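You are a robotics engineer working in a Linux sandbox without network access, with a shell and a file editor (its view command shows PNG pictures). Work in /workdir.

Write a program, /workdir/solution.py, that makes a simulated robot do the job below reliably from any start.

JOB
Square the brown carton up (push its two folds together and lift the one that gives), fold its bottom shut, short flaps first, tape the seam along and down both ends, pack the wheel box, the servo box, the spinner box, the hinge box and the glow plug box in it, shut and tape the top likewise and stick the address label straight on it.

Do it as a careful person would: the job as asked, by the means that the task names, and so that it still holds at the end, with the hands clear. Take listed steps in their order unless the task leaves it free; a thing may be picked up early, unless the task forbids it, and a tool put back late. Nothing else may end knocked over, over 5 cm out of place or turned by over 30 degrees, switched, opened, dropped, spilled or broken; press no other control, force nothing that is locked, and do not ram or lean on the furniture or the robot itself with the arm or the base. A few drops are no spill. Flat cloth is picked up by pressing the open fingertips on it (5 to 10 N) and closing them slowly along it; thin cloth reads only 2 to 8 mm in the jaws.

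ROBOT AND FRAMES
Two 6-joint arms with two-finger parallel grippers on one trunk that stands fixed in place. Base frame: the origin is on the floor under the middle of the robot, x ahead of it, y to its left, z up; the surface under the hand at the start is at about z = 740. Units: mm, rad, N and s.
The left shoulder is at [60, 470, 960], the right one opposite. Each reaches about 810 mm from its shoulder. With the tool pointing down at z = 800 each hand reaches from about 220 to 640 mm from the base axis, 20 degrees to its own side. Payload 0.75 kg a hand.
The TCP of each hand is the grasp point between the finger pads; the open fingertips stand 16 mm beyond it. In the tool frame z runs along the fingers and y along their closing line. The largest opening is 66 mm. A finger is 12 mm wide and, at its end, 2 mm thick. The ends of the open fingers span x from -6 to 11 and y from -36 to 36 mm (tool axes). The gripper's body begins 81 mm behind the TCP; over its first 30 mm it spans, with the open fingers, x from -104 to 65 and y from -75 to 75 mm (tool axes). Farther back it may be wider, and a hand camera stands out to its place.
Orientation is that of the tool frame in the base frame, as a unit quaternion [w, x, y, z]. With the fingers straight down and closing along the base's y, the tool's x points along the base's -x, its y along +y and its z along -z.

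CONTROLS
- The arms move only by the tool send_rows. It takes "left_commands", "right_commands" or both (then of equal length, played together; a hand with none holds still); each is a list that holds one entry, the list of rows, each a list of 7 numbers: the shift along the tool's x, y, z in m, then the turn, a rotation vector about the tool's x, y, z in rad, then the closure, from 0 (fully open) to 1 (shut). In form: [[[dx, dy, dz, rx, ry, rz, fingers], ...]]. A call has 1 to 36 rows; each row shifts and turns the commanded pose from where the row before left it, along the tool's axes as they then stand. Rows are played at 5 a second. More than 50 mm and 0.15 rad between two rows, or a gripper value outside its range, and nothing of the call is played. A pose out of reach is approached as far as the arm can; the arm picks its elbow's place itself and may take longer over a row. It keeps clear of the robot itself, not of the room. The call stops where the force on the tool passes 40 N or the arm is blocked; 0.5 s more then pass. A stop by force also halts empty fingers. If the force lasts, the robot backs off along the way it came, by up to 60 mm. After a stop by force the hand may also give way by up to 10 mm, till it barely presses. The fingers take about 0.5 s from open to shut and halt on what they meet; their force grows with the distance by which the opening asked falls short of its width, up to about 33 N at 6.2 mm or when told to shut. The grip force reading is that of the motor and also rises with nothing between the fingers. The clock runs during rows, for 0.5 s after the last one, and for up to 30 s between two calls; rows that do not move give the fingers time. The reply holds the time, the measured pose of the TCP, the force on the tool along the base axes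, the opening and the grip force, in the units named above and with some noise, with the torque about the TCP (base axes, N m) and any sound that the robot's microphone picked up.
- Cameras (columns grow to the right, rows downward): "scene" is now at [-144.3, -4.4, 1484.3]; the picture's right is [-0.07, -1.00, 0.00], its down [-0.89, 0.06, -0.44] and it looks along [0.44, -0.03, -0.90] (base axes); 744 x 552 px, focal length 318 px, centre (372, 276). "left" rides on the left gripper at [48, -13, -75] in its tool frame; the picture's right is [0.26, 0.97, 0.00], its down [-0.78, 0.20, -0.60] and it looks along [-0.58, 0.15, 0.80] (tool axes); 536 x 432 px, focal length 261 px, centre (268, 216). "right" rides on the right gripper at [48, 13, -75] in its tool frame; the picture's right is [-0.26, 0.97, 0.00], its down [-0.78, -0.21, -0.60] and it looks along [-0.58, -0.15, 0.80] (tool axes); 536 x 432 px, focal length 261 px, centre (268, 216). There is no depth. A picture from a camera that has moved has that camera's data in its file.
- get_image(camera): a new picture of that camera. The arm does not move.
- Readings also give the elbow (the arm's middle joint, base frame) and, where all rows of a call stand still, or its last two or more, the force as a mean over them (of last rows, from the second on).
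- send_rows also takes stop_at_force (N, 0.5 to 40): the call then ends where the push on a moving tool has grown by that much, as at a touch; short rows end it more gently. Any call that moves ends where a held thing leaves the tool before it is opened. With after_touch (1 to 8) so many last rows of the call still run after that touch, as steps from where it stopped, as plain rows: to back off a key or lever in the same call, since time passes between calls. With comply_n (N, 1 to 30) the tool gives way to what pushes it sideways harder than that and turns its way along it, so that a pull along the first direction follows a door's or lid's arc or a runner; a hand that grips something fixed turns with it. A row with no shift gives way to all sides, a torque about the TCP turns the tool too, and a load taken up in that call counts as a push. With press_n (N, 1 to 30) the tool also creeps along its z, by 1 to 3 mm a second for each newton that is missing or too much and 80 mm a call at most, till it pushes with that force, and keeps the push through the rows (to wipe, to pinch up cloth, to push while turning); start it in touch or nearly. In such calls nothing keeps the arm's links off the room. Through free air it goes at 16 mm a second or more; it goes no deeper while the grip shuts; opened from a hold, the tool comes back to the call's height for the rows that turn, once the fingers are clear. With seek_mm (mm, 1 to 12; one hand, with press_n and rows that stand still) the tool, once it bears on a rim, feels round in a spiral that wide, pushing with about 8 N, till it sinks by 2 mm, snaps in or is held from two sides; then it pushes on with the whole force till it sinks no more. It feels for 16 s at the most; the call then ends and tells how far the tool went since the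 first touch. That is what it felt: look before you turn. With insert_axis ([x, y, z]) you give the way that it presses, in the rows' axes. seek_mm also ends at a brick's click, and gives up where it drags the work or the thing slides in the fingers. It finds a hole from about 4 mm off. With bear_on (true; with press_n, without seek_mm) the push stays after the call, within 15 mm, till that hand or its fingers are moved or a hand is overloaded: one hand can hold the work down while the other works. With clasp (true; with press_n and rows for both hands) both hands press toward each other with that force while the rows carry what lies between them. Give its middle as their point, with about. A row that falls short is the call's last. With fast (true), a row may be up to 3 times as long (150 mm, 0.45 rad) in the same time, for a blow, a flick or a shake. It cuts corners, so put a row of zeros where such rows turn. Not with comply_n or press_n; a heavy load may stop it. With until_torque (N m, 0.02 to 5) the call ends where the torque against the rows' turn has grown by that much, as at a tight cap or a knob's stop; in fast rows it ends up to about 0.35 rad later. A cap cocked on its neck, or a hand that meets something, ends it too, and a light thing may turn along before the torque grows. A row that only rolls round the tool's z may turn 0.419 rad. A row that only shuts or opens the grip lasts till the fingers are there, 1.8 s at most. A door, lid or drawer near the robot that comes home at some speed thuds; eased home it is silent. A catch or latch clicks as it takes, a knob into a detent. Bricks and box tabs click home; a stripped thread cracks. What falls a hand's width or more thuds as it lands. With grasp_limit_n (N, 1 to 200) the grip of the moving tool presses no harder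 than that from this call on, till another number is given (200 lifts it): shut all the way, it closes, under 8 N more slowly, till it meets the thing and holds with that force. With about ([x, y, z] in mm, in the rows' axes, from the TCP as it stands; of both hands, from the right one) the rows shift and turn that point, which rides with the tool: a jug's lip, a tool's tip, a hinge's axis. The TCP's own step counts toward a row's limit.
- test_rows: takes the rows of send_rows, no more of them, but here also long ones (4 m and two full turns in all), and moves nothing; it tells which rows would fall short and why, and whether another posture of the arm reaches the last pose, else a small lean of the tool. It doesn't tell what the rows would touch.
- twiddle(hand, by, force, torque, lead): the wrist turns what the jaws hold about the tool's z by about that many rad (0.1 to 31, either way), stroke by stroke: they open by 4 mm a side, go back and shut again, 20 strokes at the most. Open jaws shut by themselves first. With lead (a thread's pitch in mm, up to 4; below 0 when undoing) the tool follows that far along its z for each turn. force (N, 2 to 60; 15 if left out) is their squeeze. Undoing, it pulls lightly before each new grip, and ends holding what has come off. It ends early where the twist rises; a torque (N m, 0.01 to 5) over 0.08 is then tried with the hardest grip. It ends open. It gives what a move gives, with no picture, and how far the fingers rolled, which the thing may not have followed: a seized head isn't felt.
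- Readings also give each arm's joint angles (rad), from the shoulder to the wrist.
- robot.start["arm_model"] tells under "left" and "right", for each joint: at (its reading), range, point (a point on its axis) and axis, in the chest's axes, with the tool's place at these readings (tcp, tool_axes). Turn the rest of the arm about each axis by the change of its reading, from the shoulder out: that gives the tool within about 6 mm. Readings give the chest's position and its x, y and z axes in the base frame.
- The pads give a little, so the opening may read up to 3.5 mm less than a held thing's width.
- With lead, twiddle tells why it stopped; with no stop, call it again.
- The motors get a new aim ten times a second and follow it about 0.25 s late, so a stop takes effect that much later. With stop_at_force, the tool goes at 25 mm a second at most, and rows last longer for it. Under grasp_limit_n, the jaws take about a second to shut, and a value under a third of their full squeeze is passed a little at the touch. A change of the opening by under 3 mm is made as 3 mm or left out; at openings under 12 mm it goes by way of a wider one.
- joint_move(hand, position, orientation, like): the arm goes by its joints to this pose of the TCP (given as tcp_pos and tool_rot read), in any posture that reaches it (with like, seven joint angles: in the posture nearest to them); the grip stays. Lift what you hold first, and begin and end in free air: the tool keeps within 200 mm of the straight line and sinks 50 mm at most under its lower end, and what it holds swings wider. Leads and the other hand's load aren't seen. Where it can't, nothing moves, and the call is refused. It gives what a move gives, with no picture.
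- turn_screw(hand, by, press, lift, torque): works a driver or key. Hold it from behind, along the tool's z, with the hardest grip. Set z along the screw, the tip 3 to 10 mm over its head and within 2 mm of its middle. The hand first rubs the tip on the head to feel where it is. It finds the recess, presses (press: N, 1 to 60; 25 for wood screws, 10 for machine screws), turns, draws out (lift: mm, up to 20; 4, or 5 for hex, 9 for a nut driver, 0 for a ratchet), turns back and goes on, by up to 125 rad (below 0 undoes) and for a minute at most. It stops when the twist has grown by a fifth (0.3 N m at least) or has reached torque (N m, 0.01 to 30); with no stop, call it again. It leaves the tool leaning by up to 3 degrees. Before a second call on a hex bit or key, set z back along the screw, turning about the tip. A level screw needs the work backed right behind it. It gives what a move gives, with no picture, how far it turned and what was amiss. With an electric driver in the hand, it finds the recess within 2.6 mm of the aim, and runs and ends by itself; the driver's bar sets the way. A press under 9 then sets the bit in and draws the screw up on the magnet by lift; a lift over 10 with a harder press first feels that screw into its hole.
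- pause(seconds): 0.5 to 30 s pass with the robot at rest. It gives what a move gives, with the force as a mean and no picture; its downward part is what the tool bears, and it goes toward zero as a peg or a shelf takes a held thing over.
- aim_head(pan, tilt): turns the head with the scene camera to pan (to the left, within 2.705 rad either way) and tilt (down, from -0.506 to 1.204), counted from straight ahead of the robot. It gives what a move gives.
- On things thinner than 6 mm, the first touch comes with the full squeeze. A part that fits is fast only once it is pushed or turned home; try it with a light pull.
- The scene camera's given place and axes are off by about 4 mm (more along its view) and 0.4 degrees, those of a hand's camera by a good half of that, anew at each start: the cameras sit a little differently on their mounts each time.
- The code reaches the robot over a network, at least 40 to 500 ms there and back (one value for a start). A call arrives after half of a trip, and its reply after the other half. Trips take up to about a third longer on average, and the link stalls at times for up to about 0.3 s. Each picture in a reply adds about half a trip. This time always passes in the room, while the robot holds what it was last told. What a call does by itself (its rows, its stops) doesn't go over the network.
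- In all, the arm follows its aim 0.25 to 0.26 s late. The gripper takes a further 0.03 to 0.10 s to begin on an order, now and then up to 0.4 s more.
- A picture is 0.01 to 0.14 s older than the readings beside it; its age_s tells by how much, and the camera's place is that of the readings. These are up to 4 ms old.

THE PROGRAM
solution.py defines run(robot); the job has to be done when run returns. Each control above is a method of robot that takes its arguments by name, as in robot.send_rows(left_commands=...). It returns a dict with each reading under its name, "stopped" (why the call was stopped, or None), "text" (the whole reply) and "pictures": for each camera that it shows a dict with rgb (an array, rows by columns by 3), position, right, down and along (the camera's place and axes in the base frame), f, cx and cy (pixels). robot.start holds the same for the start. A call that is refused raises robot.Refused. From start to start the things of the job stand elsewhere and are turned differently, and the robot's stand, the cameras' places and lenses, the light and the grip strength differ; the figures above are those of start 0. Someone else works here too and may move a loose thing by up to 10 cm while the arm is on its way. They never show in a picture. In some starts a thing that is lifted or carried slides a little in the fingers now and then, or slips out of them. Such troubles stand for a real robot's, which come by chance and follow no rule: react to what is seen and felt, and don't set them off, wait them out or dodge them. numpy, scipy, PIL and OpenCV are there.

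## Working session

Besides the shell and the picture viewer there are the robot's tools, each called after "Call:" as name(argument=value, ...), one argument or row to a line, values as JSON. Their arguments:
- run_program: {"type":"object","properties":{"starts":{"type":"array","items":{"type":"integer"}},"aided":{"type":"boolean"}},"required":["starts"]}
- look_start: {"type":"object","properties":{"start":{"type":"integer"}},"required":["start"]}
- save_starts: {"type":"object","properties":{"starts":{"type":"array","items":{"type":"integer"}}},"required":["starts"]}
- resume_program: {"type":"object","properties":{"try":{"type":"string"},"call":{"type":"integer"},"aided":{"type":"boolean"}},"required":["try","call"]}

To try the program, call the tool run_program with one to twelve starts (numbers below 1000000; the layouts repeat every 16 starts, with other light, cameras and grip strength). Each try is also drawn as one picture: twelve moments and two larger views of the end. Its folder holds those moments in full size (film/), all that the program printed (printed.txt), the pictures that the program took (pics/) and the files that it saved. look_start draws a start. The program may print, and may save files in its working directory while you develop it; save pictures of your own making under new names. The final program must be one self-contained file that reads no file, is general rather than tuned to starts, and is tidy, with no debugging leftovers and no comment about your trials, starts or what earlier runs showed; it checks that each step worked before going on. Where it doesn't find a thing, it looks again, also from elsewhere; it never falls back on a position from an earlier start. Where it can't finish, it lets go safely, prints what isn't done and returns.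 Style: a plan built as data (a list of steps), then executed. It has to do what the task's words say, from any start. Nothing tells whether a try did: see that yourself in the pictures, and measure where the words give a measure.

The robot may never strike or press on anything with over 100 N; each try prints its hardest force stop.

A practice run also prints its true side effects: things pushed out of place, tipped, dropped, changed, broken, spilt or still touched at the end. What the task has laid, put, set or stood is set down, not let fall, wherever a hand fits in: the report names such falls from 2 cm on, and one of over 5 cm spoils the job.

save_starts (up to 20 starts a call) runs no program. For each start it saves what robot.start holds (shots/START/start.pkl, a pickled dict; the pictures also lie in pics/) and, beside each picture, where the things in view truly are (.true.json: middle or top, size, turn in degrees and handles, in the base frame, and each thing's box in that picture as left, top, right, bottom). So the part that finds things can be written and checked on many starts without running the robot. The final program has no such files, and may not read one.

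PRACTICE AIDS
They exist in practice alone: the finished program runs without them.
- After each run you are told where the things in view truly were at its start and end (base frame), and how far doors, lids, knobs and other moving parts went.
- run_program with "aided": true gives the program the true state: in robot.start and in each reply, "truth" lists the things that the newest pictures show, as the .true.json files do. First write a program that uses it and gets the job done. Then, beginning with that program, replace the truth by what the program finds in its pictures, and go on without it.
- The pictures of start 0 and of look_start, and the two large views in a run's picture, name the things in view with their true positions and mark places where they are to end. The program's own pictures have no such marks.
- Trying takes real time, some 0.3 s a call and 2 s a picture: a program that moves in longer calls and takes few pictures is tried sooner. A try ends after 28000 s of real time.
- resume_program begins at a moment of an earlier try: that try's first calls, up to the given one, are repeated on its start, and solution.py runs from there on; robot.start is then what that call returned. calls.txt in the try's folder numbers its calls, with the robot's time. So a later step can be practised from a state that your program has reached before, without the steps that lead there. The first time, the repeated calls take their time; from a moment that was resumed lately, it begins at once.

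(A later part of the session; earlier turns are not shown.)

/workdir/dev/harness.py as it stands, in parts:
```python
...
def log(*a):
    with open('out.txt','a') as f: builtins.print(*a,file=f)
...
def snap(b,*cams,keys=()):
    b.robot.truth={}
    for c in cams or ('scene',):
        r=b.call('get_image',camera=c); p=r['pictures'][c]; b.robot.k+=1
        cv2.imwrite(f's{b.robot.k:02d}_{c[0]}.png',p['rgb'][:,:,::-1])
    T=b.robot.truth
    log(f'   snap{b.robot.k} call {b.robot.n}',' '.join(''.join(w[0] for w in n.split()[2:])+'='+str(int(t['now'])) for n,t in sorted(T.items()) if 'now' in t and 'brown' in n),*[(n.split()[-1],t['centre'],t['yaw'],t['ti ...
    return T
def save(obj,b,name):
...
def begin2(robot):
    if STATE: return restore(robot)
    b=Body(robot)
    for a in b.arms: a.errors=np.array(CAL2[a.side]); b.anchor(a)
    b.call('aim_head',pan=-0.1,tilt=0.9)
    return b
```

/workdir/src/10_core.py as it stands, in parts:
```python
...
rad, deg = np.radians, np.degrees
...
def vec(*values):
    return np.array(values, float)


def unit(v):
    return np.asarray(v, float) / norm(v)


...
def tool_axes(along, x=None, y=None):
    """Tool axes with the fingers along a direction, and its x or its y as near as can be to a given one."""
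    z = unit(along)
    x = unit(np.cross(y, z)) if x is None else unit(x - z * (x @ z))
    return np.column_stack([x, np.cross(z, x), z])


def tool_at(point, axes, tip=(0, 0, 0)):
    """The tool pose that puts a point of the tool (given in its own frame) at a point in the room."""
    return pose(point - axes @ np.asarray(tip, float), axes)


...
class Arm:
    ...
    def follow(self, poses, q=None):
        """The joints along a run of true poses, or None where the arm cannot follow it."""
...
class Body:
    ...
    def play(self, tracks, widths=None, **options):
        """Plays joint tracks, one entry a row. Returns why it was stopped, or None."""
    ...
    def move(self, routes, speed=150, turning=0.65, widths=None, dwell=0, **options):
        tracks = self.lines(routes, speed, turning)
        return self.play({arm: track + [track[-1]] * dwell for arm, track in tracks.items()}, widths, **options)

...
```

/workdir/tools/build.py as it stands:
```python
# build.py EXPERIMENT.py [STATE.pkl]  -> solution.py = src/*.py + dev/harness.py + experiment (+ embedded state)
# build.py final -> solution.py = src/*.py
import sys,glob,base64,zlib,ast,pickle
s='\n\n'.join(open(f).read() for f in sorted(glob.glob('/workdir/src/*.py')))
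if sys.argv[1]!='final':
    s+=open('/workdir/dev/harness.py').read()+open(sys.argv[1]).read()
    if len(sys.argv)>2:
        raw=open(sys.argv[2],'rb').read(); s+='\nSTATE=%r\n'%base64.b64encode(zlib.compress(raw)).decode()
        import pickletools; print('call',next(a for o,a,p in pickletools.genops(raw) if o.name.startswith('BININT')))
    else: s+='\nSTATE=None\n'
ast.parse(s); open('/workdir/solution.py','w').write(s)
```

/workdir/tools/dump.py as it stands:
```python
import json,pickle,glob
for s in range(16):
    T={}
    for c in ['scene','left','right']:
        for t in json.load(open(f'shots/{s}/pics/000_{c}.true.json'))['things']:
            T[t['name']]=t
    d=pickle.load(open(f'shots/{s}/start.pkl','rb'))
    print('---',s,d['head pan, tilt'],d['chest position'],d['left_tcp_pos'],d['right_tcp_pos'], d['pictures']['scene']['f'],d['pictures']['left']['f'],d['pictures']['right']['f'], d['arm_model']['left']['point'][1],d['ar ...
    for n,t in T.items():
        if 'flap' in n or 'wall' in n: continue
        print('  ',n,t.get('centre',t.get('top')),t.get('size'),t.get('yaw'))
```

Call:
run_program(
  starts=[2],
  aided=true,
)

```text
start 2: the program ran to its end; ended at 28 s after 34 calls; force stops 0; side effects: sc carton right is still touched; sc carton left bottom is still touched; sc carton front bottom is still touched; picture: runs/013_start2/film.png
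truly, at the start (base frame, mm): brown carton middle [420.0, -10.0, 742.0], turned -90.0 degrees; wheel box middle [407.0, 209.0, 753.0], turned 68.0 degrees; brown carton inside top [375.0, -10.0, 818.0], turned -90.0 degrees; servo box middle [318.0, 365.0, 755.0], turned -176.0 degrees; spinner box middle [278.0, 212.0, 760.0], turned 89.0 degrees; hinge box middle [498.0, 342.0, 750.0], turned -34.0 degrees; glow plug box middle [283.0, 283.0, 751.0], turned 179.0 degrees; address label middle [555.0, -375.0, 815.0], turned -90.0 degrees; brown carton front bottom flap middle [331.0, -10.0, 742.0], turned to 0.0 degrees (shut 90.0, open 0.0); brown carton left bottom flap middle [335.0, 25.0, 748.0], turned to 0.0 degrees (shut 90.0, open 0.0); brown carton back bottom flap middle [331.0, -160.0, 751.0], turned to 0.0 degrees (shut 90.0, open 0.0); brown carton left wall middle [420.0, 25.0, 748.0], turned to 2.0 degrees (shut 90.0, open 0.0); brown carton back wall middle [420.0, -160.0, 751.0], turned to 178.0 degrees (shut 90.0, open 0.0); brown carton left top flap middle [505.0, 25.0, 748.0], turned to 0.0 degrees (shut 90.0, open 0.0); brown carton front top flap middle [509.0, -10.0, 742.0], turned to 0.0 degrees (shut 90.0, open 0.0); brown carton back top flap middle [509.0, -160.0, 751.0], turned to 0.0 degrees (shut 90.0, open 0.0)
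truly, at the end (base frame, mm): brown carton middle [423.0, -10.0, 742.0], turned -90.0 degrees; wheel box middle [407.0, 209.0, 753.0], turned 68.0 degrees; brown carton inside top [379.0, -10.0, 818.0], turned -90.0 degrees; spinner box middle [278.0, 212.0, 760.0], turned 89.0 degrees; hinge box middle [498.0, 342.0, 750.0], turned -34.0 degrees; glow plug box middle [283.0, 283.0, 751.0], turned 179.0 degrees; address label middle [555.0, -375.0, 815.0], turned -90.0 degrees; brown carton front bottom flap middle [334.0, -10.0, 742.0], turned to -0.0 degrees (shut 90.0, open 0.0); brown carton right wall middle [424.0, -195.0, 745.0], turned to 2.2 degrees (shut 90.0, open 0.0); brown carton left bottom flap middle [338.0, 25.0, 749.0], turned to -0.0 degrees (shut 90.0, open 0.0); brown carton right bottom flap middle [339.0, -195.0, 745.0], turned to -0.0 degrees (shut 90.0, open 0.0); brown carton back wall middle [424.0, -160.0, 751.0], turned to 177.8 degrees (shut 90.0, open 0.0); brown carton back bottom flap middle [335.0, -160.0, 751.0], turned to 0.0 degrees (shut 90.0, open 0.0); brown carton left wall middle [423.0, 25.0, 749.0], turned to 2.2 degrees (shut 90.0, open 0.0); brown carton right top flap middle [509.0, -194.0, 745.0], turned to -0.0 degrees (shut 90.0, open 0.0); brown carton back top flap middle [513.0, -159.0, 751.0], turned to 0.0 degrees (shut 90.0, open 0.0)
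truly, parts that move: brown carton front bottom flap turns from 90 (shut) to 0 (open) degrees: 0 at the start, 0 to 0 on the way, -0 at the end; brown carton left bottom flap turns from 90 (shut) to 0 (open) degrees: 0 at the start, 0 to 0 on the way, -0 at the end; brown carton back bottom flap turns from 90 (shut) to 0 (open) degrees: 0 at the start, 0 to 0 on the way, 0 at the end; brown carton left wall turns from 90 (shut) to 0 (open) degrees: 2 at the start, 2 to 14.1 on the way, 2.2 at the end; brown carton back wall turns from 90 (shut) to 0 (open) degrees: 178 at the start, 165.9 to 178 on the way, 177.8 at the end; brown carton left top flap turns from 90 (shut) to 0 (open) degrees: 0 at the start, 0 to 0 on the way, 0 at the end; brown carton front top flap turns from 90 (shut) to 0 (open) degrees: 0 at the start, 0 to 0 on the way, 0 at the end; brown carton back top flap turns from 90 (shut) to 0 (open) degrees: 0 at the start, 0 to 0 on the way, 0 at the end
```

```bash
cd /workdir; cat $(tools/last)/out.txt | cut -c1-200; ls $(tools/last)
```

```text
[[ 0.   0.7  0.7]
 [ 1.  -0.   0. ]
 [ 0.   0.7 -0.7]]
  4     6s l goal [302. -35. 835.] err [-1.2 -0.2 -3. ] 0.3 F [-2.2  8.6  1.6] w 66.1 g 0.0 
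  4     6s r goal [ 400. -268.  826.] err [ 2.3 -2.9  0.6] 0.1 F [1.4 0.  2.3] w 66.1 g 0.1 
  5     8s l goal [302. -35. 783.] err [-1.4  0.7 -4.3] 0.4 F [-1.9  7.6  2. ] w 66.1 g 0.1 
  5     8s r goal [ 400. -268.  781.] err [ 3.4 -3.   2. ] 0.7 F [-3.9 -2.1  2.9] w 66.1 g 0.1 
  6     9s r goal [ 400. -263.  777.] err [ 2.1 -0.1  1. ] 0.4 F [-4.4 -2.1  3.5] w 66.1 g 0.0 
  7    10s l goal [310. -35. 782.] err [-0.3  0.8 -2.7] 0.4 F [-2.4  8.8  3.5] w 66.1 g 0.0 
  7    10s r goal [ 400. -254.  777.] err [1.8 0.1 0.2] 0.4 F [-5.1 -1.6  3. ] w 66.1 g 0.1 
   snap1 call 8 bbf=0 btf=0 bw=178 fbf=0 ftf=0 lbf=0 ltf=0 lw=2 ('carton', [420.0, -9.0, 742.0], -90.0, 0)
  9    12s l goal [314. -35. 780.] err [-0.2 -0.7 -1.7] 0.4 F [-2.7  8.6  3.5] w 66.1 g 0.0 
   snap2 call 10 bbf=0 btf=0 bw=178 fbf=0 ftf=0 lbf=0 ltf=0 lw=2 ('carton', [420.0, -9.0, 742.0], -90.0, 0)
 11    13s l goal [316. -35. 774.] err [ 0.1 -2.6  3.4] 0.3 F [-4.5  9.8  7.2] w 65.8 g 0.1 
   snap5 call 14 bbf=0 btf=0 bw=177 fbf=0 ftf=0 lbf=0 ltf=0 lw=2 rbf=0 rtf=0 rw=2 ('carton', [422.0, -10.0, 742.0], -90.0, 0)
== saved pin at call 14 t 13.1
 15    15s r goal [ 400. -254.  783.] err [ 1.9 -0.  -1.2] 0.6 F [ 5.4  0.3 -6.6] w 66.1 g 0.1 
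 15    15s l goal [316. -35. 774.] err [ 0.6 -2.9  3.3] 0.5 F [-4.2  8.1  7.9] w 65.8 g 0.1 
   snap6 call 16 bbf=0 btf=0 bw=176 fbf=0 lbf=0 lw=4 rbf=0 rtf=0 rw=4 ('carton', [422.0, -10.0, 742.0], -90.0, 0)
 17    16s r goal [ 400. -253.  788.] err [ 0.7 -0.6 -1.2] 0.7 F [ 6.3 -0.1 -6.4] w 66.1 g 0.0 
 17    16s l goal [316. -35. 774.] err [ 0.7 -3.1  3.3] 0.5 F [-4.   7.2  7.6] w 65.8 g 0.1 
   snap7 call 18 bbf=0 btf=0 bw=174 fbf=0 lbf=0 lw=5 rbf=0 rtf=0 rw=5 ('carton', [422.0, -10.0, 742.0], -90.0, 0)
 19    18s r goal [ 400. -252.  796.] err [-0.5 -1.2 -1.8] 0.6 F [ 5.6  0.3 -7.2] w 66.1 g 0.2 
 19    18s l goal [316. -35. 774.] err [ 0.7 -3.3  2.9] 0.5 F [-3.7  7.8  6.9] w 65.8 g 0.0 
   snap8 call 20 bbf=0 btf=0 bw=171 fbf=0 lbf=0 lw=8 rbf=0 rtf=0 rw=8 ('carton', [422.0, -10.0, 742.0], -90.0, 0)
 21    19s r goal [ 400. -251.  803.] err [-0.4 -1.8 -2.6] 0.7 F [ 4.9 -0.7 -6.4] w 66.1 g 0.0 
 21    19s l goal [316. -35. 774.] err [ 0.9 -3.5  3. ] 0.5 F [-3.1  6.1  7.6] w 65.8 g 0.0 
   snap9 call 22 bbf=0 btf=0 bw=169 fbf=0 lbf=0 lw=11 rbf=0 rtf=0 rw=11 ('carton', [422.0, -10.0, 742.0], -90.0, 0)
 23    21s r goal [ 400. -248.  813.] err [-0.9 -2.9 -4.3] 0.9 F [ 0.6 -3.1 -7.2] w 66.1 g 0.0 
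 23    21s l goal [316. -35. 774.] err [ 0.9 -3.6  2.9] 0.5 F [-4.1  6.7  9. ] w 65.5 g 0.2 
   snap10 call 24 bbf=0 btf=0 bw=166 fbf=0 lbf=0 lw=13 rbf=0 rtf=0 rw=13 ('carton', [422.0, -10.0, 743.0], -90.0, 1)
   snap12 call 26 bbf=0 btf=0 bw=165 fbf=0 lbf=0 lw=14 rbf=0 rtf=0 rw=14 ('carton', [422.0, -10.0, 743.0], -90.0, 0)
 27    23s r goal [ 400. -251.  803.] err [ 0.2 -1.9 -0.6] 0.3 F [ 0.2 -0.4  2.2] w 66.1 g 0.1 
   snap13 call 28 bbf=0 btf=0 bw=168 fbf=0 lbf=0 lw=11 rbf=0 rtf=0 rw=11 ('carton', [423.0, -10.0, 742.0], -90.0, 0)
 29    25s r goal [ 400. -252.  796.] err [-1.1 -2.3 -1.6] 0.3 F [-1.  -0.8  0.8] w 66.1 g 0.0 
   snap14 call 30 bbf=0 btf=0 bw=172 fbf=0 lbf=0 lw=7 rbf=0 rtf=0 rw=7 ('carton', [423.0, -10.0, 742.0], -90.0, 0)
 31    26s r goal [ 400. -253.  788.] err [-0.7 -2.1 -1.3] 0.5 F [-4.7 -2.2  3.2] w 66.1 g 0.0 
   snap15 call 32 bbf=0 btf=0 bw=175 fbf=0 lbf=0 lw=5 rbf=0 rtf=0 rw=5 ('carton', [423.0, -10.0, 742.0], -90.0, 0)
 33    27s r goal [ 400. -254.  777.] err [ 1.7 -0.7  0.7] 0.3 F [-4.  -0.9  3.3] w 66.1 g 0.1 
   snap16 call 34 bbf=0 btf=0 bw=177 fbf=0 lbf=0 lw=2 rbf=0 rtf=0 rw=2 ('carton', [423.0, -10.0, 742.0], -90.0, 0)
calls.txt
film
film.png
out.txt
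pics
printed.txt
s01_l.png
s02_l.png
s03_s.png
s04_l.png
s05_r.png
s06_s.png
s07_s.png
s08_s.png
s09_s.png
s10_s.png
s11_r.png
s12_l.png
s13_s.png
s14_s.png
s15_s.png
s16_s.png
solution.py
state_pin.pkl
```

```bash
cd /workdir
python3 tools/dump.py | cut -c1-260; cat > dev/e7.py <<'E'
def experiment(robot):
    b=begin2(robot); L,R=b.arms
    RL=lambda t:tool_axes((np.sin(rad(t)),0,-np.cos(rad(t))),x=Y); RR=lambda t:tool_axes((0,np.sin(rad(t)),-np.cos(rad(t))),x=-X)
    l=lambda x,y,z,t=42,w=66:tool_at(vec(x,y,z),RL(t),(0,-w/2-1,17)); r=lambda y,z,t=45,x=400:tool_at(vec(x,y,z),RR(t),(0,-34,17))
    c=lambda a:r(-120-150*np.cos(rad(a))+4,743.5+150*np.sin(rad(a))-7.5)
    b.move({R:[c(4),c(9)]},speed=40); snap(b)
    ws=np.linspace(66,6,11)[1:]
    b.play({L:L.follow([l(302,-35,739,w=w) for w in ws])},widths={L:ws}); snap(b,'scene','left')
    now=9
    for top,back in ((30,5),(50,10),(70,20),(90,40)):
        for to in (top,back):
            b.move({R:[c(a) for a in np.linspace(now,to,int(abs(to-now)/8)+2)[1:]],L:L.goal},speed=100); now=to; snap(b)
    snap(b,'right','left')
E
python3 tools/build.py dev/e7.py runs/013_start2/state_pin.pkl
```

```text
--- 0 [-0.07, 1.112] [-0.1, -0.1, 960.0] [337.3, 109.5, 1048.6] [319.2, -152.5, 1068.9] 317.9 261.4 261.4 [60.0, 470.0, 0.0] [60.0, -470.0, 0.0]
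   brown carton [302.0, -146.0, 742.0] [220.0, 101.0, 4.0] -88.0
   wheel box [402.0, 163.0, 753.0] [92.0, 50.0, 26.0] -169.0
   brown carton inside [258.0, -148.0, 818.0] [208.0, 138.0] -88.0
   servo box [503.0, 120.0, 755.0] [62.0, 45.0, 30.0] 91.0
   spinner box [289.0, 248.0, 760.0] [56.0, 42.0, 40.0] 21.0
   hinge box [450.0, 313.0, 750.0] [58.0, 40.0, 20.0] 109.0
   glow plug box [306.0, 113.0, 751.0] [56.0, 36.0, 22.0] -99.0
   address label [481.0, -459.0, 815.0] [76.0, 114.0, 0.0] -98.0
   carton leaflet [577.0, -165.0, 885.0] [420.0, 136.0, 290.0] -90.0
--- 1 [-0.087, 0.904] [0.0, 0.2, 959.9] [307.8, 175.2, 1058.8] [284.8, -52.0, 1072.7] 344.0 261.4 261.4 [60.0, 470.0, 0.0] [60.0, -470.0, 0.0]
   brown carton [390.0, -51.0, 742.0] [220.0, 101.0, 4.0] -84.0
   wheel box [320.0, 283.0, 753.0] [92.0, 50.0, 26.0] -15.0
   brown carton inside [345.0, -56.0, 818.0] [208.0, 138.0] -84.0
   servo box [311.0, 160.0, 755.0] [62.0, 45.0, 30.0] -8.0
   spinner box [396.0, 377.0, 760.0] [56.0, 42.0, 40.0] -131.0
   hinge box [572.0, 258.0, 750.0] [58.0, 40.0, 20.0] -97.0
   glow plug box [588.0, 356.0, 751.0] [56.0, 36.0, 22.0] 1.0
   address label [580.0, -358.0, 815.0] [76.0, 114.0, 0.0] -95.0
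   carton leaflet [627.0, -65.0, 885.0] [420.0, 136.0, 290.0] -90.0
--- 2 [-0.065, 0.777] [-0.1, -0.0, 960.0] [421.1, 252.6, 1014.1] [282.5, -66.1, 1052.1] 330.1 261.4 261.4 [60.0, 470.0, 0.0] [60.0, -470.0, 0.0]
   brown carton [420.0, -10.0, 742.0] [220.0, 101.0, 4.0] -90.0
   wheel box [407.0, 209.0, 753.0] [92.0, 50.0, 26.0] 68.0
   brown carton inside [375.0, -10.0, 818.0] [208.0, 138.0] -90.0
   servo box [318.0, 365.0, 755.0] [62.0, 45.0, 30.0] -176.0
   spinner box [278.0, 212.0, 760.0] [56.0, 42.0, 40.0] 89.0
   hinge box [498.0, 342.0, 750.0] [58.0, 40.0, 20.0] -34.0
   glow plug box [283.0, 283.0, 751.0] [56.0, 36.0, 22.0] 179.0
   address label [555.0, -375.0, 815.0] [76.0, 114.0, 0.0] -90.0
--- 3 [-0.04, 0.934] [-0.2, -0.0, 960.0] [349.6, 228.9, 1011.7] [349.6, -55.7, 994.9] 334.2 261.4 261.4 [60.0, 470.0, 0.0] [60.0, -470.0, 0.0]
   brown carton [470.0, 40.0, 742.0] [220.0, 101.0, 4.0] -90.0
   wheel box [616.0, 362.0, 753.0] [92.0, 50.0, 26.0] 79.0
   brown carton inside [425.0, 40.0, 818.0] [208.0, 138.0] -90.0
   servo box [493.0, 215.0, 755.0] [62.0, 45.0, 30.0] 139.0
   spinner box [625.0, 265.0, 760.0] [56.0, 42.0, 40.0] 112.0
   hinge box [492.0, 381.0, 750.0] [58.0, 40.0, 20.0] 158.0
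   glow plug box [406.0, 411.0, 751.0] [56.0, 36.0, 22.0] 104.0
   address label [605.0, -325.0, 815.0] [76.0, 114.0, 0.0] -90.0
--- 4 [0.096, 0.986] [-0.2, -0.0, 960.1] [311.7, 168.1, 1048.3] [326.6, -136.9, 1018.4] 285.6 261.4 261.4 [60.0, 470.0, 0.0] [60.0, -470.0, 0.0]
   brown carton [433.0, -78.0, 742.0] [220.0, 101.0, 4.0] -78.0
   wheel box [517.0, 237.0, 753.0] [92.0, 50.0, 26.0] -26.0
   brown carton inside [389.0, -87.0, 818.0] [208.0, 138.0] -78.0
   servo box [351.0, 334.0, 755.0] [62.0, 45.0, 30.0] -36.0
   spinner box [432.0, 138.0, 760.0] [56.0, 42.0, 40.0] -70.0
   hinge box [639.0, 247.0, 750.0] [58.0, 40.0, 20.0] 92.0
   glow plug box [549.0, 136.0, 751.0] [56.0, 36.0, 22.0] 101.0
   address label [528.0, -418.0, 815.0] [76.0, 114.0, 0.0] -77.0
--- 5 [0.037, 0.958] [-0.1, -0.0, 959.8] [326.1, 138.3, 1003.6] [329.4, -129.3, 1058.5] 278.7 261.4 261.4 [60.0, 470.0, 0.0] [60.0, -470.0, 0.0]
   brown carton [363.0, -101.0, 742.0] [220.0, 101.0, 4.0] -84.0
   wheel box [461.0, 102.0, 753.0] [92.0, 50.0, 26.0] -90.0
   brown carton inside [318.0, -105.0, 818.0] [208.0, 138.0] -84.0
   servo box [334.0, 187.0, 755.0] [62.0, 45.0, 30.0] 63.0
   spinner box [586.0, 213.0, 760.0] [56.0, 42.0, 40.0] 110.0
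   hinge box [451.0, 233.0, 750.0] [58.0, 40.0, 20.0] 142.0
   glow plug box [338.0, 284.0, 751.0] [56.0, 36.0, 22.0] 51.0
   address label [497.0, -424.0, 815.0] [76.0, 114.0, 0.0] -90.0
--- 6 [0.021, 0.962] [0.1, -0.2, 959.9] [391.9, 145.5, 976.2] [461.2, -308.4, 1001.2] 307.3 261.4 261.4 [60.0, 470.0, 0.0] [60.0, -470.0, 0.0]
   brown carton [406.0, -128.0, 742.0] [220.0, 101.0, 4.0] -71.0
   wheel box [417.0, 308.0, 753.0] [92.0, 50.0, 26.0] -128.0
   brown carton inside [364.0, -143.0, 818.0] [208.0, 138.0] -71.0
   servo box [466.0, 154.0, 755.0] [62.0, 45.0, 30.0] -146.0
   spinner box [543.0, 48.0, 760.0] [56.0, 42.0, 40.0] -139.0
   hinge box [659.0, 112.0, 750.0] [58.0, 40.0, 20.0] 92.0
   glow plug box [433.0, 55.0, 751.0] [56.0, 36.0, 22.0] 72.0
   address label [645.0, -468.0, 815.0] [76.0, 114.0, 0.0] -93.0
   carton leaflet [677.0, -165.0, 885.0] [420.0, 136.0, 290.0] -90.0
--- 7 [0.143, 0.998] [-0.0, 0.1, 960.2] [441.5, 364.2, 989.1] [289.0, -23.9, 1042.0] 318.3 261.4 261.4 [60.0, 470.0, 0.0] [60.0, -470.0, 0.0]
   brown carton [420.0, 40.0, 742.0] [220.0, 101.0, 4.0] -90.0
   wheel box [530.0, 240.0, 753.0] [92.0, 50.0, 26.0] 9.0
   brown carton inside [375.0, 40.0, 818.0] [208.0, 138.0] -90.0
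   servo box [312.0, 287.0, 755.0] [62.0, 45.0, 30.0] -175.0
   spinner box [565.0, 348.0, 760.0] [56.0, 42.0, 40.0] -172.0
   hinge box [464.0, 398.0, 750.0] [58.0, 40.0, 20.0] -10.0
   glow plug box [349.0, 394.0, 751.0] [56.0, 36.0, 22.0] -132.0
   address label [555.0, -325.0, 815.0] [76.0, 114.0, 0.0] -90.0
--- 8 [0.192, 0.745] [0.0, 0.0, 960.1] [341.7, 241.1, 1006.4] [344.7, -81.1, 1022.4] 315.0 261.4 261.4 [60.0, 470.0, 0.0] [60.0, -470.0, 0.0]
   brown carton [355.0, 26.0, 742.0] [220.0, 101.0, 4.0] -74.0
   wheel box [488.0, 238.0, 753.0] [92.0, 50.0, 26.0] -33.0
   brown carton inside [312.0, 13.0, 818.0] [208.0, 138.0] -74.0
   servo box [343.0, 236.0, 755.0] [62.0, 45.0, 30.0] 139.0
   spinner box [595.0, 265.0, 760.0] [56.0, 42.0, 40.0] 92.0
   hinge box [504.0, 377.0, 750.0] [58.0, 40.0, 20.0] 44.0
   glow plug box [312.0, 368.0, 751.0] [56.0, 36.0, 22.0] 53.0
   address label [477.0, -310.0, 815.0] [76.0, 114.0, 0.0] -92.0
--- 9 [0.3, 0.942] [0.1, 0.2, 960.0] [356.9, 329.3, 1022.1] [288.6, -29.5, 1070.1] 281.7 261.4 261.4 [60.0, 470.0, 0.0] [60.0, -470.0, 0.0]
   brown carton [376.0, 44.0, 742.0] [220.0, 101.0, 4.0] -91.0
   wheel box [358.0, 232.0, 753.0] [92.0, 50.0, 26.0] -45.0
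   brown carton inside [331.0, 45.0, 818.0] [208.0, 138.0] -91.0
   servo box [308.0, 387.0, 755.0] [62.0, 45.0, 30.0] 1.0
   spinner box [459.0, 314.0, 760.0] [56.0, 42.0, 40.0] 55.0
   hinge box [395.0, 455.0, 750.0] [58.0, 40.0, 20.0] 179.0
   glow plug box [613.0, 402.0, 751.0] [56.0, 36.0, 22.0] 18.0
   address label [553.0, -310.0, 815.0] [76.0, 114.0, 0.0] -89.0
--- 10 [0.009, 0.88] [-0.0, -0.1, 960.2] [322.7, 146.4, 1060.7] [320.5, -150.0, 1031.9] 347.2 261.4 261.4 [60.0, 470.0, 0.0] [60.0, -470.0, 0.0]
   brown carton [516.0, -38.0, 742.0] [220.0, 101.0, 4.0] -87.0
   wheel box [396.0, 140.0, 753.0] [92.0, 50.0, 26.0] 118.0
   brown carton inside [472.0, -41.0, 818.0] [208.0, 138.0] -87.0
   servo box [444.0, 253.0, 755.0] [62.0, 45.0, 30.0] -134.0
   spinner box [536.0, 239.0, 760.0] [56.0, 42.0, 40.0] 52.0
   hinge box [637.0, 283.0, 750.0] [58.0, 40.0, 20.0] 144.0
   glow plug box [529.0, 126.0, 751.0] [56.0, 36.0, 22.0] 36.0
   address label [607.0, -408.0, 815.0] [76.0, 114.0, 0.0] -101.0
--- 11 [0.148, 0.768] [-0.1, 0.0, 960.0] [342.8, 239.9, 1074.0] [285.8, -47.1, 1060.1] 317.5 261.4 261.4 [60.0, 470.0, 0.0] [60.0, -470.0, 0.0]
   brown carton [420.0, -10.0, 742.0] [220.0, 101.0, 4.0] -90.0
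   wheel box [415.0, 152.0, 753.0] [92.0, 50.0, 26.0] 17.0
   brown carton inside [375.0, -10.0, 818.0] [208.0, 138.0] -90.0
   servo box [301.0, 141.0, 755.0] [62.0, 45.0, 30.0] 99.0
   spinner box [399.0, 339.0, 760.0] [56.0, 42.0, 40.0] -35.0
   hinge box [558.0, 328.0, 750.0] [58.0, 40.0, 20.0] 60.0
   glow plug box [283.0, 345.0, 751.0] [56.0, 36.0, 22.0] -114.0
   address label [555.0, -375.0, 815.0] [76.0, 114.0, 0.0] -90.0
   carton leaflet [627.0, -65.0, 885.0] [420.0, 136.0, 290.0] -90.0
--- 12 [0.223, 0.637] [0.0, -0.2, 960.0] [311.4, 168.8, 1045.9] [335.7, -113.2, 1040.6] 293.1 261.4 261.4 [60.0, 470.0, 0.0] [60.0, -470.0, 0.0]
   brown carton [473.0, 3.0, 742.0] [220.0, 101.0, 4.0] -93.0
   wheel box [507.0, 196.0, 753.0] [92.0, 50.0, 26.0] -73.0
   brown carton inside [428.0, 5.0, 818.0] [208.0, 138.0] -93.0
   servo box [511.0, 380.0, 755.0] [62.0, 45.0, 30.0] 103.0
   spinner box [401.0, 241.0, 760.0] [56.0, 42.0, 40.0] -103.0
   hinge box [705.0, 275.0, 750.0] [58.0, 40.0, 20.0] -126.0
   glow plug box [503.0, 285.0, 751.0] [56.0, 36.0, 22.0] -10.0
   address label [671.0, -352.0, 815.0] [76.0, 114.0, 0.0] -91.0
--- 13 [0.143, 0.712] [-0.1, -0.2, 960.0] [453.3, 391.3, 1015.9] [370.0, -654.4, 939.6] 285.4 261.4 261.4 [60.0, 470.0, 0.0] [60.0, -470.0, 0.0]
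   wheel box [444.0, 395.0, 753.0] [92.0, 50.0, 26.0] 22.0
   brown carton inside [375.0, -10.0, 818.0] [208.0, 138.0] -90.0
   servo box [499.0, 232.0, 755.0] [62.0, 45.0, 30.0] 60.0
   spinner box [543.0, 343.0, 760.0] [56.0, 42.0, 40.0] -84.0
   hinge box [404.0, 263.0, 750.0] [58.0, 40.0, 20.0] -158.0
   glow plug box [286.0, 374.0, 751.0] [56.0, 36.0, 22.0] 120.0
   address label [555.0, -375.0, 815.0] [76.0, 114.0, 0.0] -90.0
   blue tape gun [454.0, -518.0, 769.0] [307.0, 125.0, 58.0] 5.0
   round cowl [400.0, -850.0, 784.0] [157.0, 154.0, 88.0] -90.0
   speed controller [240.0, -850.0, 747.0] [55.0, 27.0, 15.0] -90.0
   label feeder [581.0, -375.0, 777.0] [120.0, 118.0, 75.0] -90.0
--- 14 [0.159, 0.693] [-0.0, -0.0, 960.1] [441.0, 400.8, 1026.4] [349.6, -55.3, 985.3] 361.9 261.4 261.4 [60.0, 470.0, 0.0] [60.0, -470.0, 0.0]
   brown carton [450.0, 114.0, 742.0] [220.0, 101.0, 4.0] -76.0
   wheel box [656.0, 260.0, 753.0] [92.0, 50.0, 26.0] -4.0
   brown carton inside [406.0, 103.0, 818.0] [208.0, 138.0] -76.0
   servo box [417.0, 490.0, 755.0] [62.0, 45.0, 30.0] -84.0
   spinner box [635.0, 359.0, 760.0] [56.0, 42.0, 40.0] -164.0
   hinge box [527.0, 392.0, 750.0] [58.0, 40.0, 20.0] 118.0
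   glow plug box [485.0, 292.0, 751.0] [56.0, 36.0, 22.0] -8.0
   address label [654.0, -303.0, 815.0] [76.0, 114.0, 0.0] -93.0
--- 15 [0.051, 0.892] [0.1, 0.0, 960.2] [381.0, 434.8, 981.5] [289.7, -19.4, 1059.8] 356.0 261.4 261.4 [60.0, 470.0, 0.0] [60.0, -470.0, 0.0]
   brown carton [470.0, 90.0, 742.0] [220.0, 101.0, 4.0] -90.0
   wheel box [593.0, 424.0, 753.0] [92.0, 50.0, 26.0] 84.0
   brown carton inside [425.0, 90.0, 818.0] [208.0, 138.0] -90.0
   servo box [423.0, 299.0, 755.0] [62.0, 45.0, 30.0] -132.0
   spinner box [333.0, 334.0, 760.0] [56.0, 42.0, 40.0] -58.0
   hinge box [342.0, 470.0, 750.0] [58.0, 40.0, 20.0] 83.0
   glow plug box [435.0, 464.0, 751.0] [56.0, 36.0, 22.0] 82.0
   address label [605.0, -275.0, 815.0] [76.0, 114.0, 0.0] -90.0
call 14
```

Call:
resume_program(
  try="013_start2",
  call=14,
  aided=true,
)

```text
start 2: the program ran to its end; ended at 40 s after 23 calls; force stops 0; side effects: sc carton left bottom is still touched; sc carton front bottom is still touched; picture: runs/014_start2/film.png
truly, at the start (base frame, mm): brown carton middle [420.0, -10.0, 742.0], turned -90.0 degrees; wheel box middle [407.0, 209.0, 753.0], turned 68.0 degrees; brown carton inside top [375.0, -10.0, 818.0], turned -90.0 degrees; servo box middle [318.0, 365.0, 755.0], turned -176.0 degrees; spinner box middle [278.0, 212.0, 760.0], turned 89.0 degrees; hinge box middle [498.0, 342.0, 750.0], turned -34.0 degrees; glow plug box middle [283.0, 283.0, 751.0], turned 179.0 degrees; address label middle [555.0, -375.0, 815.0], turned -90.0 degrees; brown carton front bottom flap middle [331.0, -10.0, 742.0], turned to 0.0 degrees (shut 90.0, open 0.0); brown carton left bottom flap middle [335.0, 25.0, 748.0], turned to 0.0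 degrees (shut 90.0, open 0.0); brown carton back bottom flap middle [331.0, -160.0, 751.0], turned to 0.0 degrees (shut 90.0, open 0.0); brown carton left wall middle [420.0, 25.0, 748.0], turned to 2.0 degrees (shut 90.0, open 0.0); brown carton back wall middle [420.0, -160.0, 751.0], turned to 178.0 degrees (shut 90.0, open 0.0); brown carton left top flap middle [505.0, 25.0, 748.0], turned to 0.0 degrees (shut 90.0, open 0.0); brown carton front top flap middle [509.0, -10.0, 742.0], turned to 0.0 degrees (shut 90.0, open 0.0); brown carton back top flap middle [509.0, -160.0, 751.0], turned to 0.0 degrees (shut 90.0, open 0.0)
truly, at the end (base frame, mm): brown carton middle [420.0, -7.0, 742.0], turned -90.0 degrees; wheel box middle [407.0, 209.0, 753.0], turned 68.0 degrees; brown carton inside top [375.0, -7.0, 818.0], turned -90.0 degrees; hinge box middle [498.0, 342.0, 750.0], turned -34.0 degrees; address label middle [555.0, -375.0, 815.0], turned -90.0 degrees; brown carton front bottom flap middle [331.0, -7.0, 742.0], turned to 0.0 degrees (shut 90.0, open 0.0); brown carton left bottom flap middle [335.0, 28.0, 750.0], turned to -2.7 degrees (shut 90.0, open 0.0); brown carton back bottom flap middle [331.0, -157.0, 751.0], turned to 0.0 degrees (shut 90.0, open 0.0); brown carton back wall middle [420.0, -157.0, 751.0], turned to 178.0 degrees (shut 90.0, open 0.0); brown carton left wall middle [420.0, 28.0, 748.0], turned to 2.0 degrees (shut 90.0, open 0.0); brown carton right bottom flap middle [335.0, -192.0, 744.0], turned to 0.0 degrees (shut 90.0, open 0.0); brown carton back top flap middle [509.0, -156.0, 751.0], turned to 0.0 degrees (shut 90.0, open 0.0); brown carton front top flap middle [509.0, -6.0, 742.0], turned to 0.1 degrees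 (shut 90.0, open 0.0); brown carton left top flap middle [505.0, 29.0, 748.0], turned to 0.0 degrees (shut 90.0, open 0.0); label feeder middle [581.0, -375.0, 777.0], turned -90.0 degrees; carton leaflet middle [627.0, -65.0, 885.0], turned -90.0 degrees
truly, parts that move: brown carton front bottom flap turns from 90 (shut) to 0 (open) degrees: 0 at the start, 0 to 0 on the way, 0 at the end; brown carton left bottom flap turns from 90 (shut) to 0 (open) degrees: 0 at the start, -2.8 to 0 on the way, -2.7 at the end; brown carton back bottom flap turns from 90 (shut) to 0 (open) degrees: 0 at the start, 0 to 0 on the way, 0 at the end; brown carton left wall turns from 90 (shut) to 0 (open) degrees: 2 at the start, 2 to 8 on the way, 2 at the end; brown carton back wall turns from 90 (shut) to 0 (open) degrees: 178 at the start, 172 to 178 on the way, 178 at the end; brown carton left top flap turns from 90 (shut) to 0 (open) degrees: 0 at the start, 0 to 0 on the way, 0 at the end; brown carton front top flap turns from 90 (shut) to 0 (open) degrees: 0 at the start, 0 to 0.1 on the way, 0.1 at the end; brown carton back top flap turns from 90 (shut) to 0 (open) degrees: 0 at the start, 0 to 0 on the way, 0 at the end
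```

```bash
cd /workdir; cat $(tools/last)/out.txt | cut -c1-200
```

```text
 15    16s r goal [ 400. -252.  796.] err [ 0.  -1.5 -2.4] 0.5 F [ 6.5  1.1 -6.8] w 66.1 g 0.0 
   snap1 call 16 bbf=0 btf=0 bw=172 lbf=0 lw=8 rbf=0 rtf=0 rw=8 ('carton', [422.0, -10.0, 742.0], -90.0, 0)
 17    19s l goal [294. -35. 754.] err [ 7.5 -0.9  5.8] 1.1 F [ 2.6 -0.6  8.1] w 13.4 g 27.7 
   snap3 call 19 bbf=0 btf=0 bw=178 fbf=0 ftf=0 lbf=-2 ltf=0 lw=2 rbf=0 rtf=0 rw=2 ('carton', [421.0, -7.0, 742.0], -90.0, 0)
 20    21s r goal [ 400. -234.  847.] err [-0.6 -2.7 -0.8] 0.6 F [-0.3 -0.6 -4.3] w 66.1 g 0.1 
 20    21s l goal [294. -35. 754.] err [ 7.2 -0.9  5.7] 1.2 F [ 3.7 -1.4  7.8] w 13.4 g 27.7 
   snap4 call 21 bbf=0 btf=0 bw=178 fbf=0 ftf=0 lbf=-2 ltf=0 lw=2 rbf=0 rtf=0 rw=2 ('carton', [421.0, -7.0, 742.0], -90.0, 0)
 22    23s r goal [ 400. -253.  785.] err [ 1.6 -0.8  3.3] 0.3 F [-6.9 -1.6  8.2] w 65.5 g 0.0 
 22    23s l goal [294. -35. 754.] err [ 7.1 -1.   5.7] 1.3 F [ 2.3 -0.3  9.8] w 13.4 g 27.9 
   snap5 call 23 bbf=0 btf=0 bw=178 fbf=0 ftf=0 lbf=-2 ltf=0 lw=2 rbf=0 rtf=0 rw=2 ('carton', [420.0, -7.0, 742.0], -90.0, 0)
 24    25s r goal [ 400. -200.  887.] err [ 0.2 -1.   0.5] 0.2 F [-0.5  0.1 -4.7] w 66.1 g 0.0 
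 24    25s l goal [294. -35. 754.] err [ 6.6 -1.1  5.9] 1.3 F [ 2.4 -0.3  8.5] w 13.4 g 28.1 
   snap6 call 25 bbf=0 btf=0 bw=178 fbf=0 ftf=0 lbf=-2 ltf=0 lw=2 rbf=0 rtf=0 rw=2 ('carton', [420.0, -7.0, 742.0], -90.0, 0)
 26    28s r goal [ 400. -252.  798.] err [1.5 0.2 1.3] 0.5 F [1.1 0.  2.9] w 66.1 g 0.1 
 26    28s l goal [294. -35. 754.] err [ 6.4 -1.1  5.8] 1.3 F [ 2.7 -0.7  8.6] w 13.4 g 27.1 
   snap7 call 27 bbf=0 btf=0 bw=178 fbf=0 ftf=0 lbf=-2 ltf=0 lw=2 rbf=0 rtf=0 rw=2 ('carton', [420.0, -7.0, 742.0], -90.0, 0)
 28    30s r goal [ 400. -155.  913.] err [-0.6 -1.5  0.2] 0.2 F [-4.7 -2.9  1.2] w 66.1 g 0.1 
 28    30s l goal [294. -35. 754.] err [ 6.3 -1.1  5.8] 1.3 F [2.8 0.5 8.9] w 13.4 g 27.8 
   snap8 call 29 bbf=0 btf=0 bw=178 fbf=0 ftf=0 lbf=-2 ltf=0 lw=2 rbf=0 rtf=0 rw=2 ('carton', [420.0, -7.0, 742.0], -90.0, 0)
 30    33s r goal [ 400. -245.  823.] err [ 1.9 -0.   0.1] 0.1 F [ 2.  -0.1  2. ] w 66.1 g 0.1 
 30    33s l goal [294. -35. 754.] err [ 6.3 -1.1  5.8] 1.4 F [1.9 0.4 9.2] w 13.4 g 27.4 
   snap9 call 31 bbf=0 btf=0 bw=178 fbf=0 ftf=0 lbf=-2 ltf=0 lw=2 rbf=0 rtf=0 rw=2 ('carton', [420.0, -7.0, 742.0], -90.0, 0)
 32    36s r goal [ 400. -104.  922.] err [-0.  -2.5  0.1] 0.2 F [-4.7 -4.9 -0.1] w 66.1 g 0.0 
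 32    36s l goal [294. -35. 754.] err [ 6.2 -1.   5.8] 1.4 F [ 3.1 -1.   8.7] w 13.4 g 27.4 
   snap10 call 33 bbf=0 btf=0 bw=178 fbf=0 ftf=0 lbf=-2 ltf=0 lw=2 rbf=0 rtf=0 rw=2 ('carton', [420.0, -7.0, 742.0], -90.0, 0)
 34    38s r goal [ 400. -219.  868.] err [ 0.8  0.3 -0.2] 0.4 F [1.4 0.5 2.6] w 66.1 g 0.1 
 34    38s l goal [294. -35. 754.] err [ 6.2 -1.   5.8] 1.4 F [1.8 1.5 8.8] w 13.4 g 27.4 
   snap11 call 35 bbf=0 btf=0 bw=178 fbf=0 ftf=0 lbf=-2 ltf=0 lw=2 rbf=0 rtf=0 rw=2 ('carton', [420.0, -7.0, 742.0], -90.0, 0)
   snap13 call 37 bbf=0 btf=0 bw=178 fbf=0 ftf=0 lbf=-2 ltf=0 lw=2 rbf=0 ('carton', [420.0, -7.0, 742.0], -90.0, 0)
```

```bash
cd /workdir; cat > dev/e7.py <<'E'
def experiment(robot):
    b=begin2(robot); L,R=b.arms
    RL=lambda t:tool_axes((0,-np.sin(rad(t)),-np.cos(rad(t))),x=-X); RR=lambda t:tool_axes((0,np.sin(rad(t)),-np.cos(rad(t))),x=-X)
    l=lambda y,z,t=38:tool_at(vec(420,y,z),RL(t),(0,-2,17)); r=lambda y,z,t=40:tool_at(vec(420,y,z),RR(t),(0,2,17))
    b.move({L:l(106,748),R:r(-277,750)},speed=30)
    for zl,zr in ((744,749),(745.5,750.5),(743,747.5)):
        log('try',zl,zr)
        b.move({L:l(104,zl),R:r(-275,zr)},speed=30)
        b.move({L:l(100,zl),R:r(-270,zr)},speed=10); snap(b,'left','right')
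        b.move({L:l(82,zl),R:r(-252,zr)},speed=20,dwell=3); snap(b)
        b.move({R:r(-251,zr+20)},speed=20,dwell=3); snap(b)
        b.move({R:r(-246,zr+40)},speed=20,dwell=3); T=snap(b)
        if max(t['now'] for n,t in T.items() if n.endswith(('left wall','right wall')))>8: break
        b.move({R:r(-252,zr+3)},speed=40)
        b.move({L:l(106,748),R:r(-277,750)},speed=30)
    snap(b,'right','left')
E
python3 tools/build.py dev/e7.py runs/010_start2/state_touch.pkl
```

```text
call 10
```

Call:
resume_program(
  try="010_start2",
  call=10,
  aided=true,
)

```text
start 2: the program ran to its end; ended at 24 s after 13 calls; force stops 0; side effects: sc carton is still touched; sc carton right is still touched; sc carton back is still touched; sc carton left is still touched; picture: runs/015_start2/film.png
truly, at the start (base frame, mm): brown carton middle [420.0, -10.0, 742.0], turned -90.0 degrees; wheel box middle [407.0, 209.0, 753.0], turned 68.0 degrees; brown carton inside top [375.0, -10.0, 818.0], turned -90.0 degrees; servo box middle [318.0, 365.0, 755.0], turned -176.0 degrees; spinner box middle [278.0, 212.0, 760.0], turned 89.0 degrees; hinge box middle [498.0, 342.0, 750.0], turned -34.0 degrees; glow plug box middle [283.0, 283.0, 751.0], turned 179.0 degrees; address label middle [555.0, -375.0, 815.0], turned -90.0 degrees; brown carton front bottom flap middle [331.0, -10.0, 742.0], turned to 0.0 degrees (shut 90.0, open 0.0); brown carton left bottom flap middle [335.0, 25.0, 748.0], turned to 0.0 degrees (shut 90.0, open 0.0); brown carton back bottom flap middle [331.0, -160.0, 751.0], turned to 0.0 degrees (shut 90.0, open 0.0); brown carton left wall middle [420.0, 25.0, 748.0], turned to 2.0 degrees (shut 90.0, open 0.0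); brown carton back wall middle [420.0, -160.0, 751.0], turned to 178.0 degrees (shut 90.0, open 0.0); brown carton left top flap middle [505.0, 25.0, 748.0], turned to 0.0 degrees (shut 90.0, open 0.0); brown carton front top flap middle [509.0, -10.0, 742.0], turned to 0.0 degrees (shut 90.0, open 0.0); brown carton back top flap middle [509.0, -160.0, 751.0], turned to 0.0 degrees (shut 90.0, open 0.0)
truly, at the end (base frame, mm): brown carton middle [431.0, -13.0, 742.0], turned -91.0 degrees; wheel box middle [407.0, 209.0, 753.0], turned 68.0 degrees; brown carton inside top [386.0, -12.0, 818.0], turned -91.0 degrees; servo box middle [318.0, 365.0, 755.0], turned -176.0 degrees; spinner box middle [278.0, 212.0, 760.0], turned 89.0 degrees; hinge box middle [498.0, 342.0, 750.0], turned -34.0 degrees; glow plug box middle [283.0, 283.0, 751.0], turned 179.0 degrees; address label middle [555.0, -375.0, 815.0], turned -90.0 degrees; brown carton left wall middle [432.0, 25.0, 766.0], turned to 15.9 degrees (shut 90.0, open 0.0); brown carton right wall middle [426.0, -196.0, 762.0], turned to 15.9 degrees (shut 90.0, open 0.0); brown carton left bottom flap middle [347.0, 28.0, 766.0], turned to 0.0 degrees (shut 90.0, open 0.0); brown carton left top flap middle [517.0, 23.0, 766.0], turned to 0.0 degrees (shut 90.0, open 0.0); brown carton back wall middle [427.0, -157.0, 787.0], turned to 164.1 degrees (shut 90.0, open 0.0); brown carton right bottom flap middle [341.0, -193.0, 762.0], turned to -0.0 degrees (shut 90.0, open 0.0); brown carton front bottom flap middle [342.0, -11.0, 742.0], turned to 0.1 degrees (shut 90.0, open 0.0); brown carton back top flap middle [516.0, -159.0, 787.0], turned to 0.0 degrees (shut 90.0, open 0.0)
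truly, parts that move: brown carton front bottom flap turns from 90 (shut) to 0 (open) degrees: 0 at the start, 0 to 0.1 on the way, 0.1 at the end; brown carton left bottom flap turns from 90 (shut) to 0 (open) degrees: 0 at the start, 0 to 0 on the way, 0 at the end; brown carton back bottom flap turns from 90 (shut) to 0 (open) degrees: 0 at the start, 0 to 0 on the way, 0 at the end; brown carton left wall turns from 90 (shut) to 0 (open) degrees: 2 at the start, 2 to 15.9 on the way, 15.9 at the end; brown carton back wall turns from 90 (shut) to 0 (open) degrees: 178 at the start, 164.1 to 178 on the way, 164.1 at the end; brown carton left top flap turns from 90 (shut) to 0 (open) degrees: 0 at the start, 0 to 0 on the way, 0 at the end; brown carton front top flap turns from 90 (shut) to 0 (open) degrees: 0 at the start, 0 to 0 on the way, 0 at the end; brown carton back top flap turns from 90 (shut) to 0 (open) degrees: 0 at the start, 0 to 0 on the way, 0 at the end
```

```bash
cd /workdir; cat $(tools/last)/out.txt | cut -c1-200
```

```text
 11    11s l goal [420. 118. 760.] err [ 1.9 -0.1 -1.8] 0.5 F [ 4.7 -3.7 -3.9] w 0.0 g 25.8 
 11    11s r goal [ 420. -289.  762.] err [ 2.  -0.2 -0.6] 0.4 F [1.7 1.2 1.7] w 0.0 g 25.9 
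try 744 749
 12    12s l goal [420. 116. 756.] err [1.9 0.2 1. ] 0.2 F [-5.7  4.3  4.3] w 0.0 g 25.2 
 12    12s r goal [ 420. -287.  761.] err [ 1.6 -0.6 -1.2] 0.4 F [-2.6 -0.6  2.5] w 0.0 g 25.6 
 13    14s l goal [420. 112. 756.] err [-0.4  0.  -0.8] 0.3 F [-4.   3.   3.2] w 0.0 g 25.3 
 13    14s r goal [ 420. -282.  761.] err [ 1.8 -0.7 -1.2] 0.1 F [-6.1 -1.2  3. ] w 0.0 g 25.7 
   snap2 call 15 btf=0 bw=178 fbf=0 lbf=0 ltf=0 lw=2 rbf=0 rw=2 ('carton', [422.0, -11.0, 742.0], -90.0, 0)
 16    17s l goal [420.  94. 756.] err [ 9.7 14.5 -0.8] 1.4 F [-11.3  25.1  13.3] w 0.0 g 25.9 
 16    17s r goal [ 420. -264.  761.] err [  7.2 -18.8  -2.9] 1.9 F [ -7.1 -23.1   8.8] w 0.0 g 26.0 
   snap3 call 17 btf=0 bw=178 fbf=0 lbf=0 ltf=0 lw=2 rbf=0 rw=2 ('carton', [430.0, -12.0, 742.0], -91.0, 0)
 18    20s r goal [ 420. -263.  781.] err [  6.5 -18.7  -5.5] 1.9 F [  4.2 -16.6  -4.4] w 0.0 g 25.9 
   snap4 call 19 btf=0 bw=171 fbf=0 lbf=0 ltf=0 lw=8 rbf=0 rw=8 ('carton', [430.0, -13.0, 742.0], -91.0, 0)
 20    22s r goal [ 420. -258.  801.] err [  6.8 -19.4  -3.9] 2.0 F [ -1.7 -18.    0.3] w 0.0 g 25.4 
   snap5 call 21 btf=0 bw=164 fbf=0 lbf=0 ltf=0 lw=15 rbf=0 rw=15 ('carton', [431.0, -13.0, 742.0], -91.0, 0)
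   snap7 call 23 btf=0 bw=164 fbf=0 lbf=0 ltf=0 lw=15 rbf=0 rw=15 ('carton', [431.0, -13.0, 742.0], -91.0, 0)
```

```bash
cd /workdir
cat > dev/e7.py <<'E'
def experiment(robot):
    b=begin2(robot); L,R=b.arms
    RL=lambda t:tool_axes((0,-np.sin(rad(t)),-np.cos(rad(t))),x=-X); RR=lambda t:tool_axes((0,np.sin(rad(t)),-np.cos(rad(t))),x=-X)
    l=lambda y,z,t=38:tool_at(vec(420,y,z),RL(t),(0,-2,17)); r=lambda y,z,t=40:tool_at(vec(420,y,z),RR(t),(0,2,17))
    b.move({L:l(106,748),R:r(-277,750)},speed=30)
    zl,zr=744,749
    b.move({L:l(104,zl),R:r(-275,zr)},speed=30)
    b.move({L:[l(100,zl),l(82,zl)],R:[r(-270,zr),r(-252,zr)]},speed=20)
    def both(a,press,tl=38):
        C=vec(-120-150*np.cos(rad(a)),743.5+150*np.sin(rad(a))); d=unit(vec(100,743.5)-C)
        return l(100-press,744,tl),r(*(C+press*d))
    def go(steps,**k):
        p=[both(*s) for s in steps]; b.move({L:[a for a,_ in p],R:[c for _,c in p]},**k); snap(b)
    go([(9,18),(17,16)],speed=30)
    go([(25,10),(35,5),(45,4,42)],speed=60)
    go([(35,1,42),(20,0,42),(10,0,42)],speed=60)
    go([(20,6,42),(35,5,42),(45,4,42),(60,4,45),(75,4,48),(90,4,48)],speed=100)
    snap(b,'left','right')
    save(b,b,'up')
    go([(100,4,48)],speed=60)
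    go([(90,1,48),(75,0,48),(60,-3,48),(50,-8,48)],speed=60)
    snap(b,'left','right')
E
python3 tools/build.py dev/e7.py runs/010_start2/state_touch.pkl
```

```text
call 10
```

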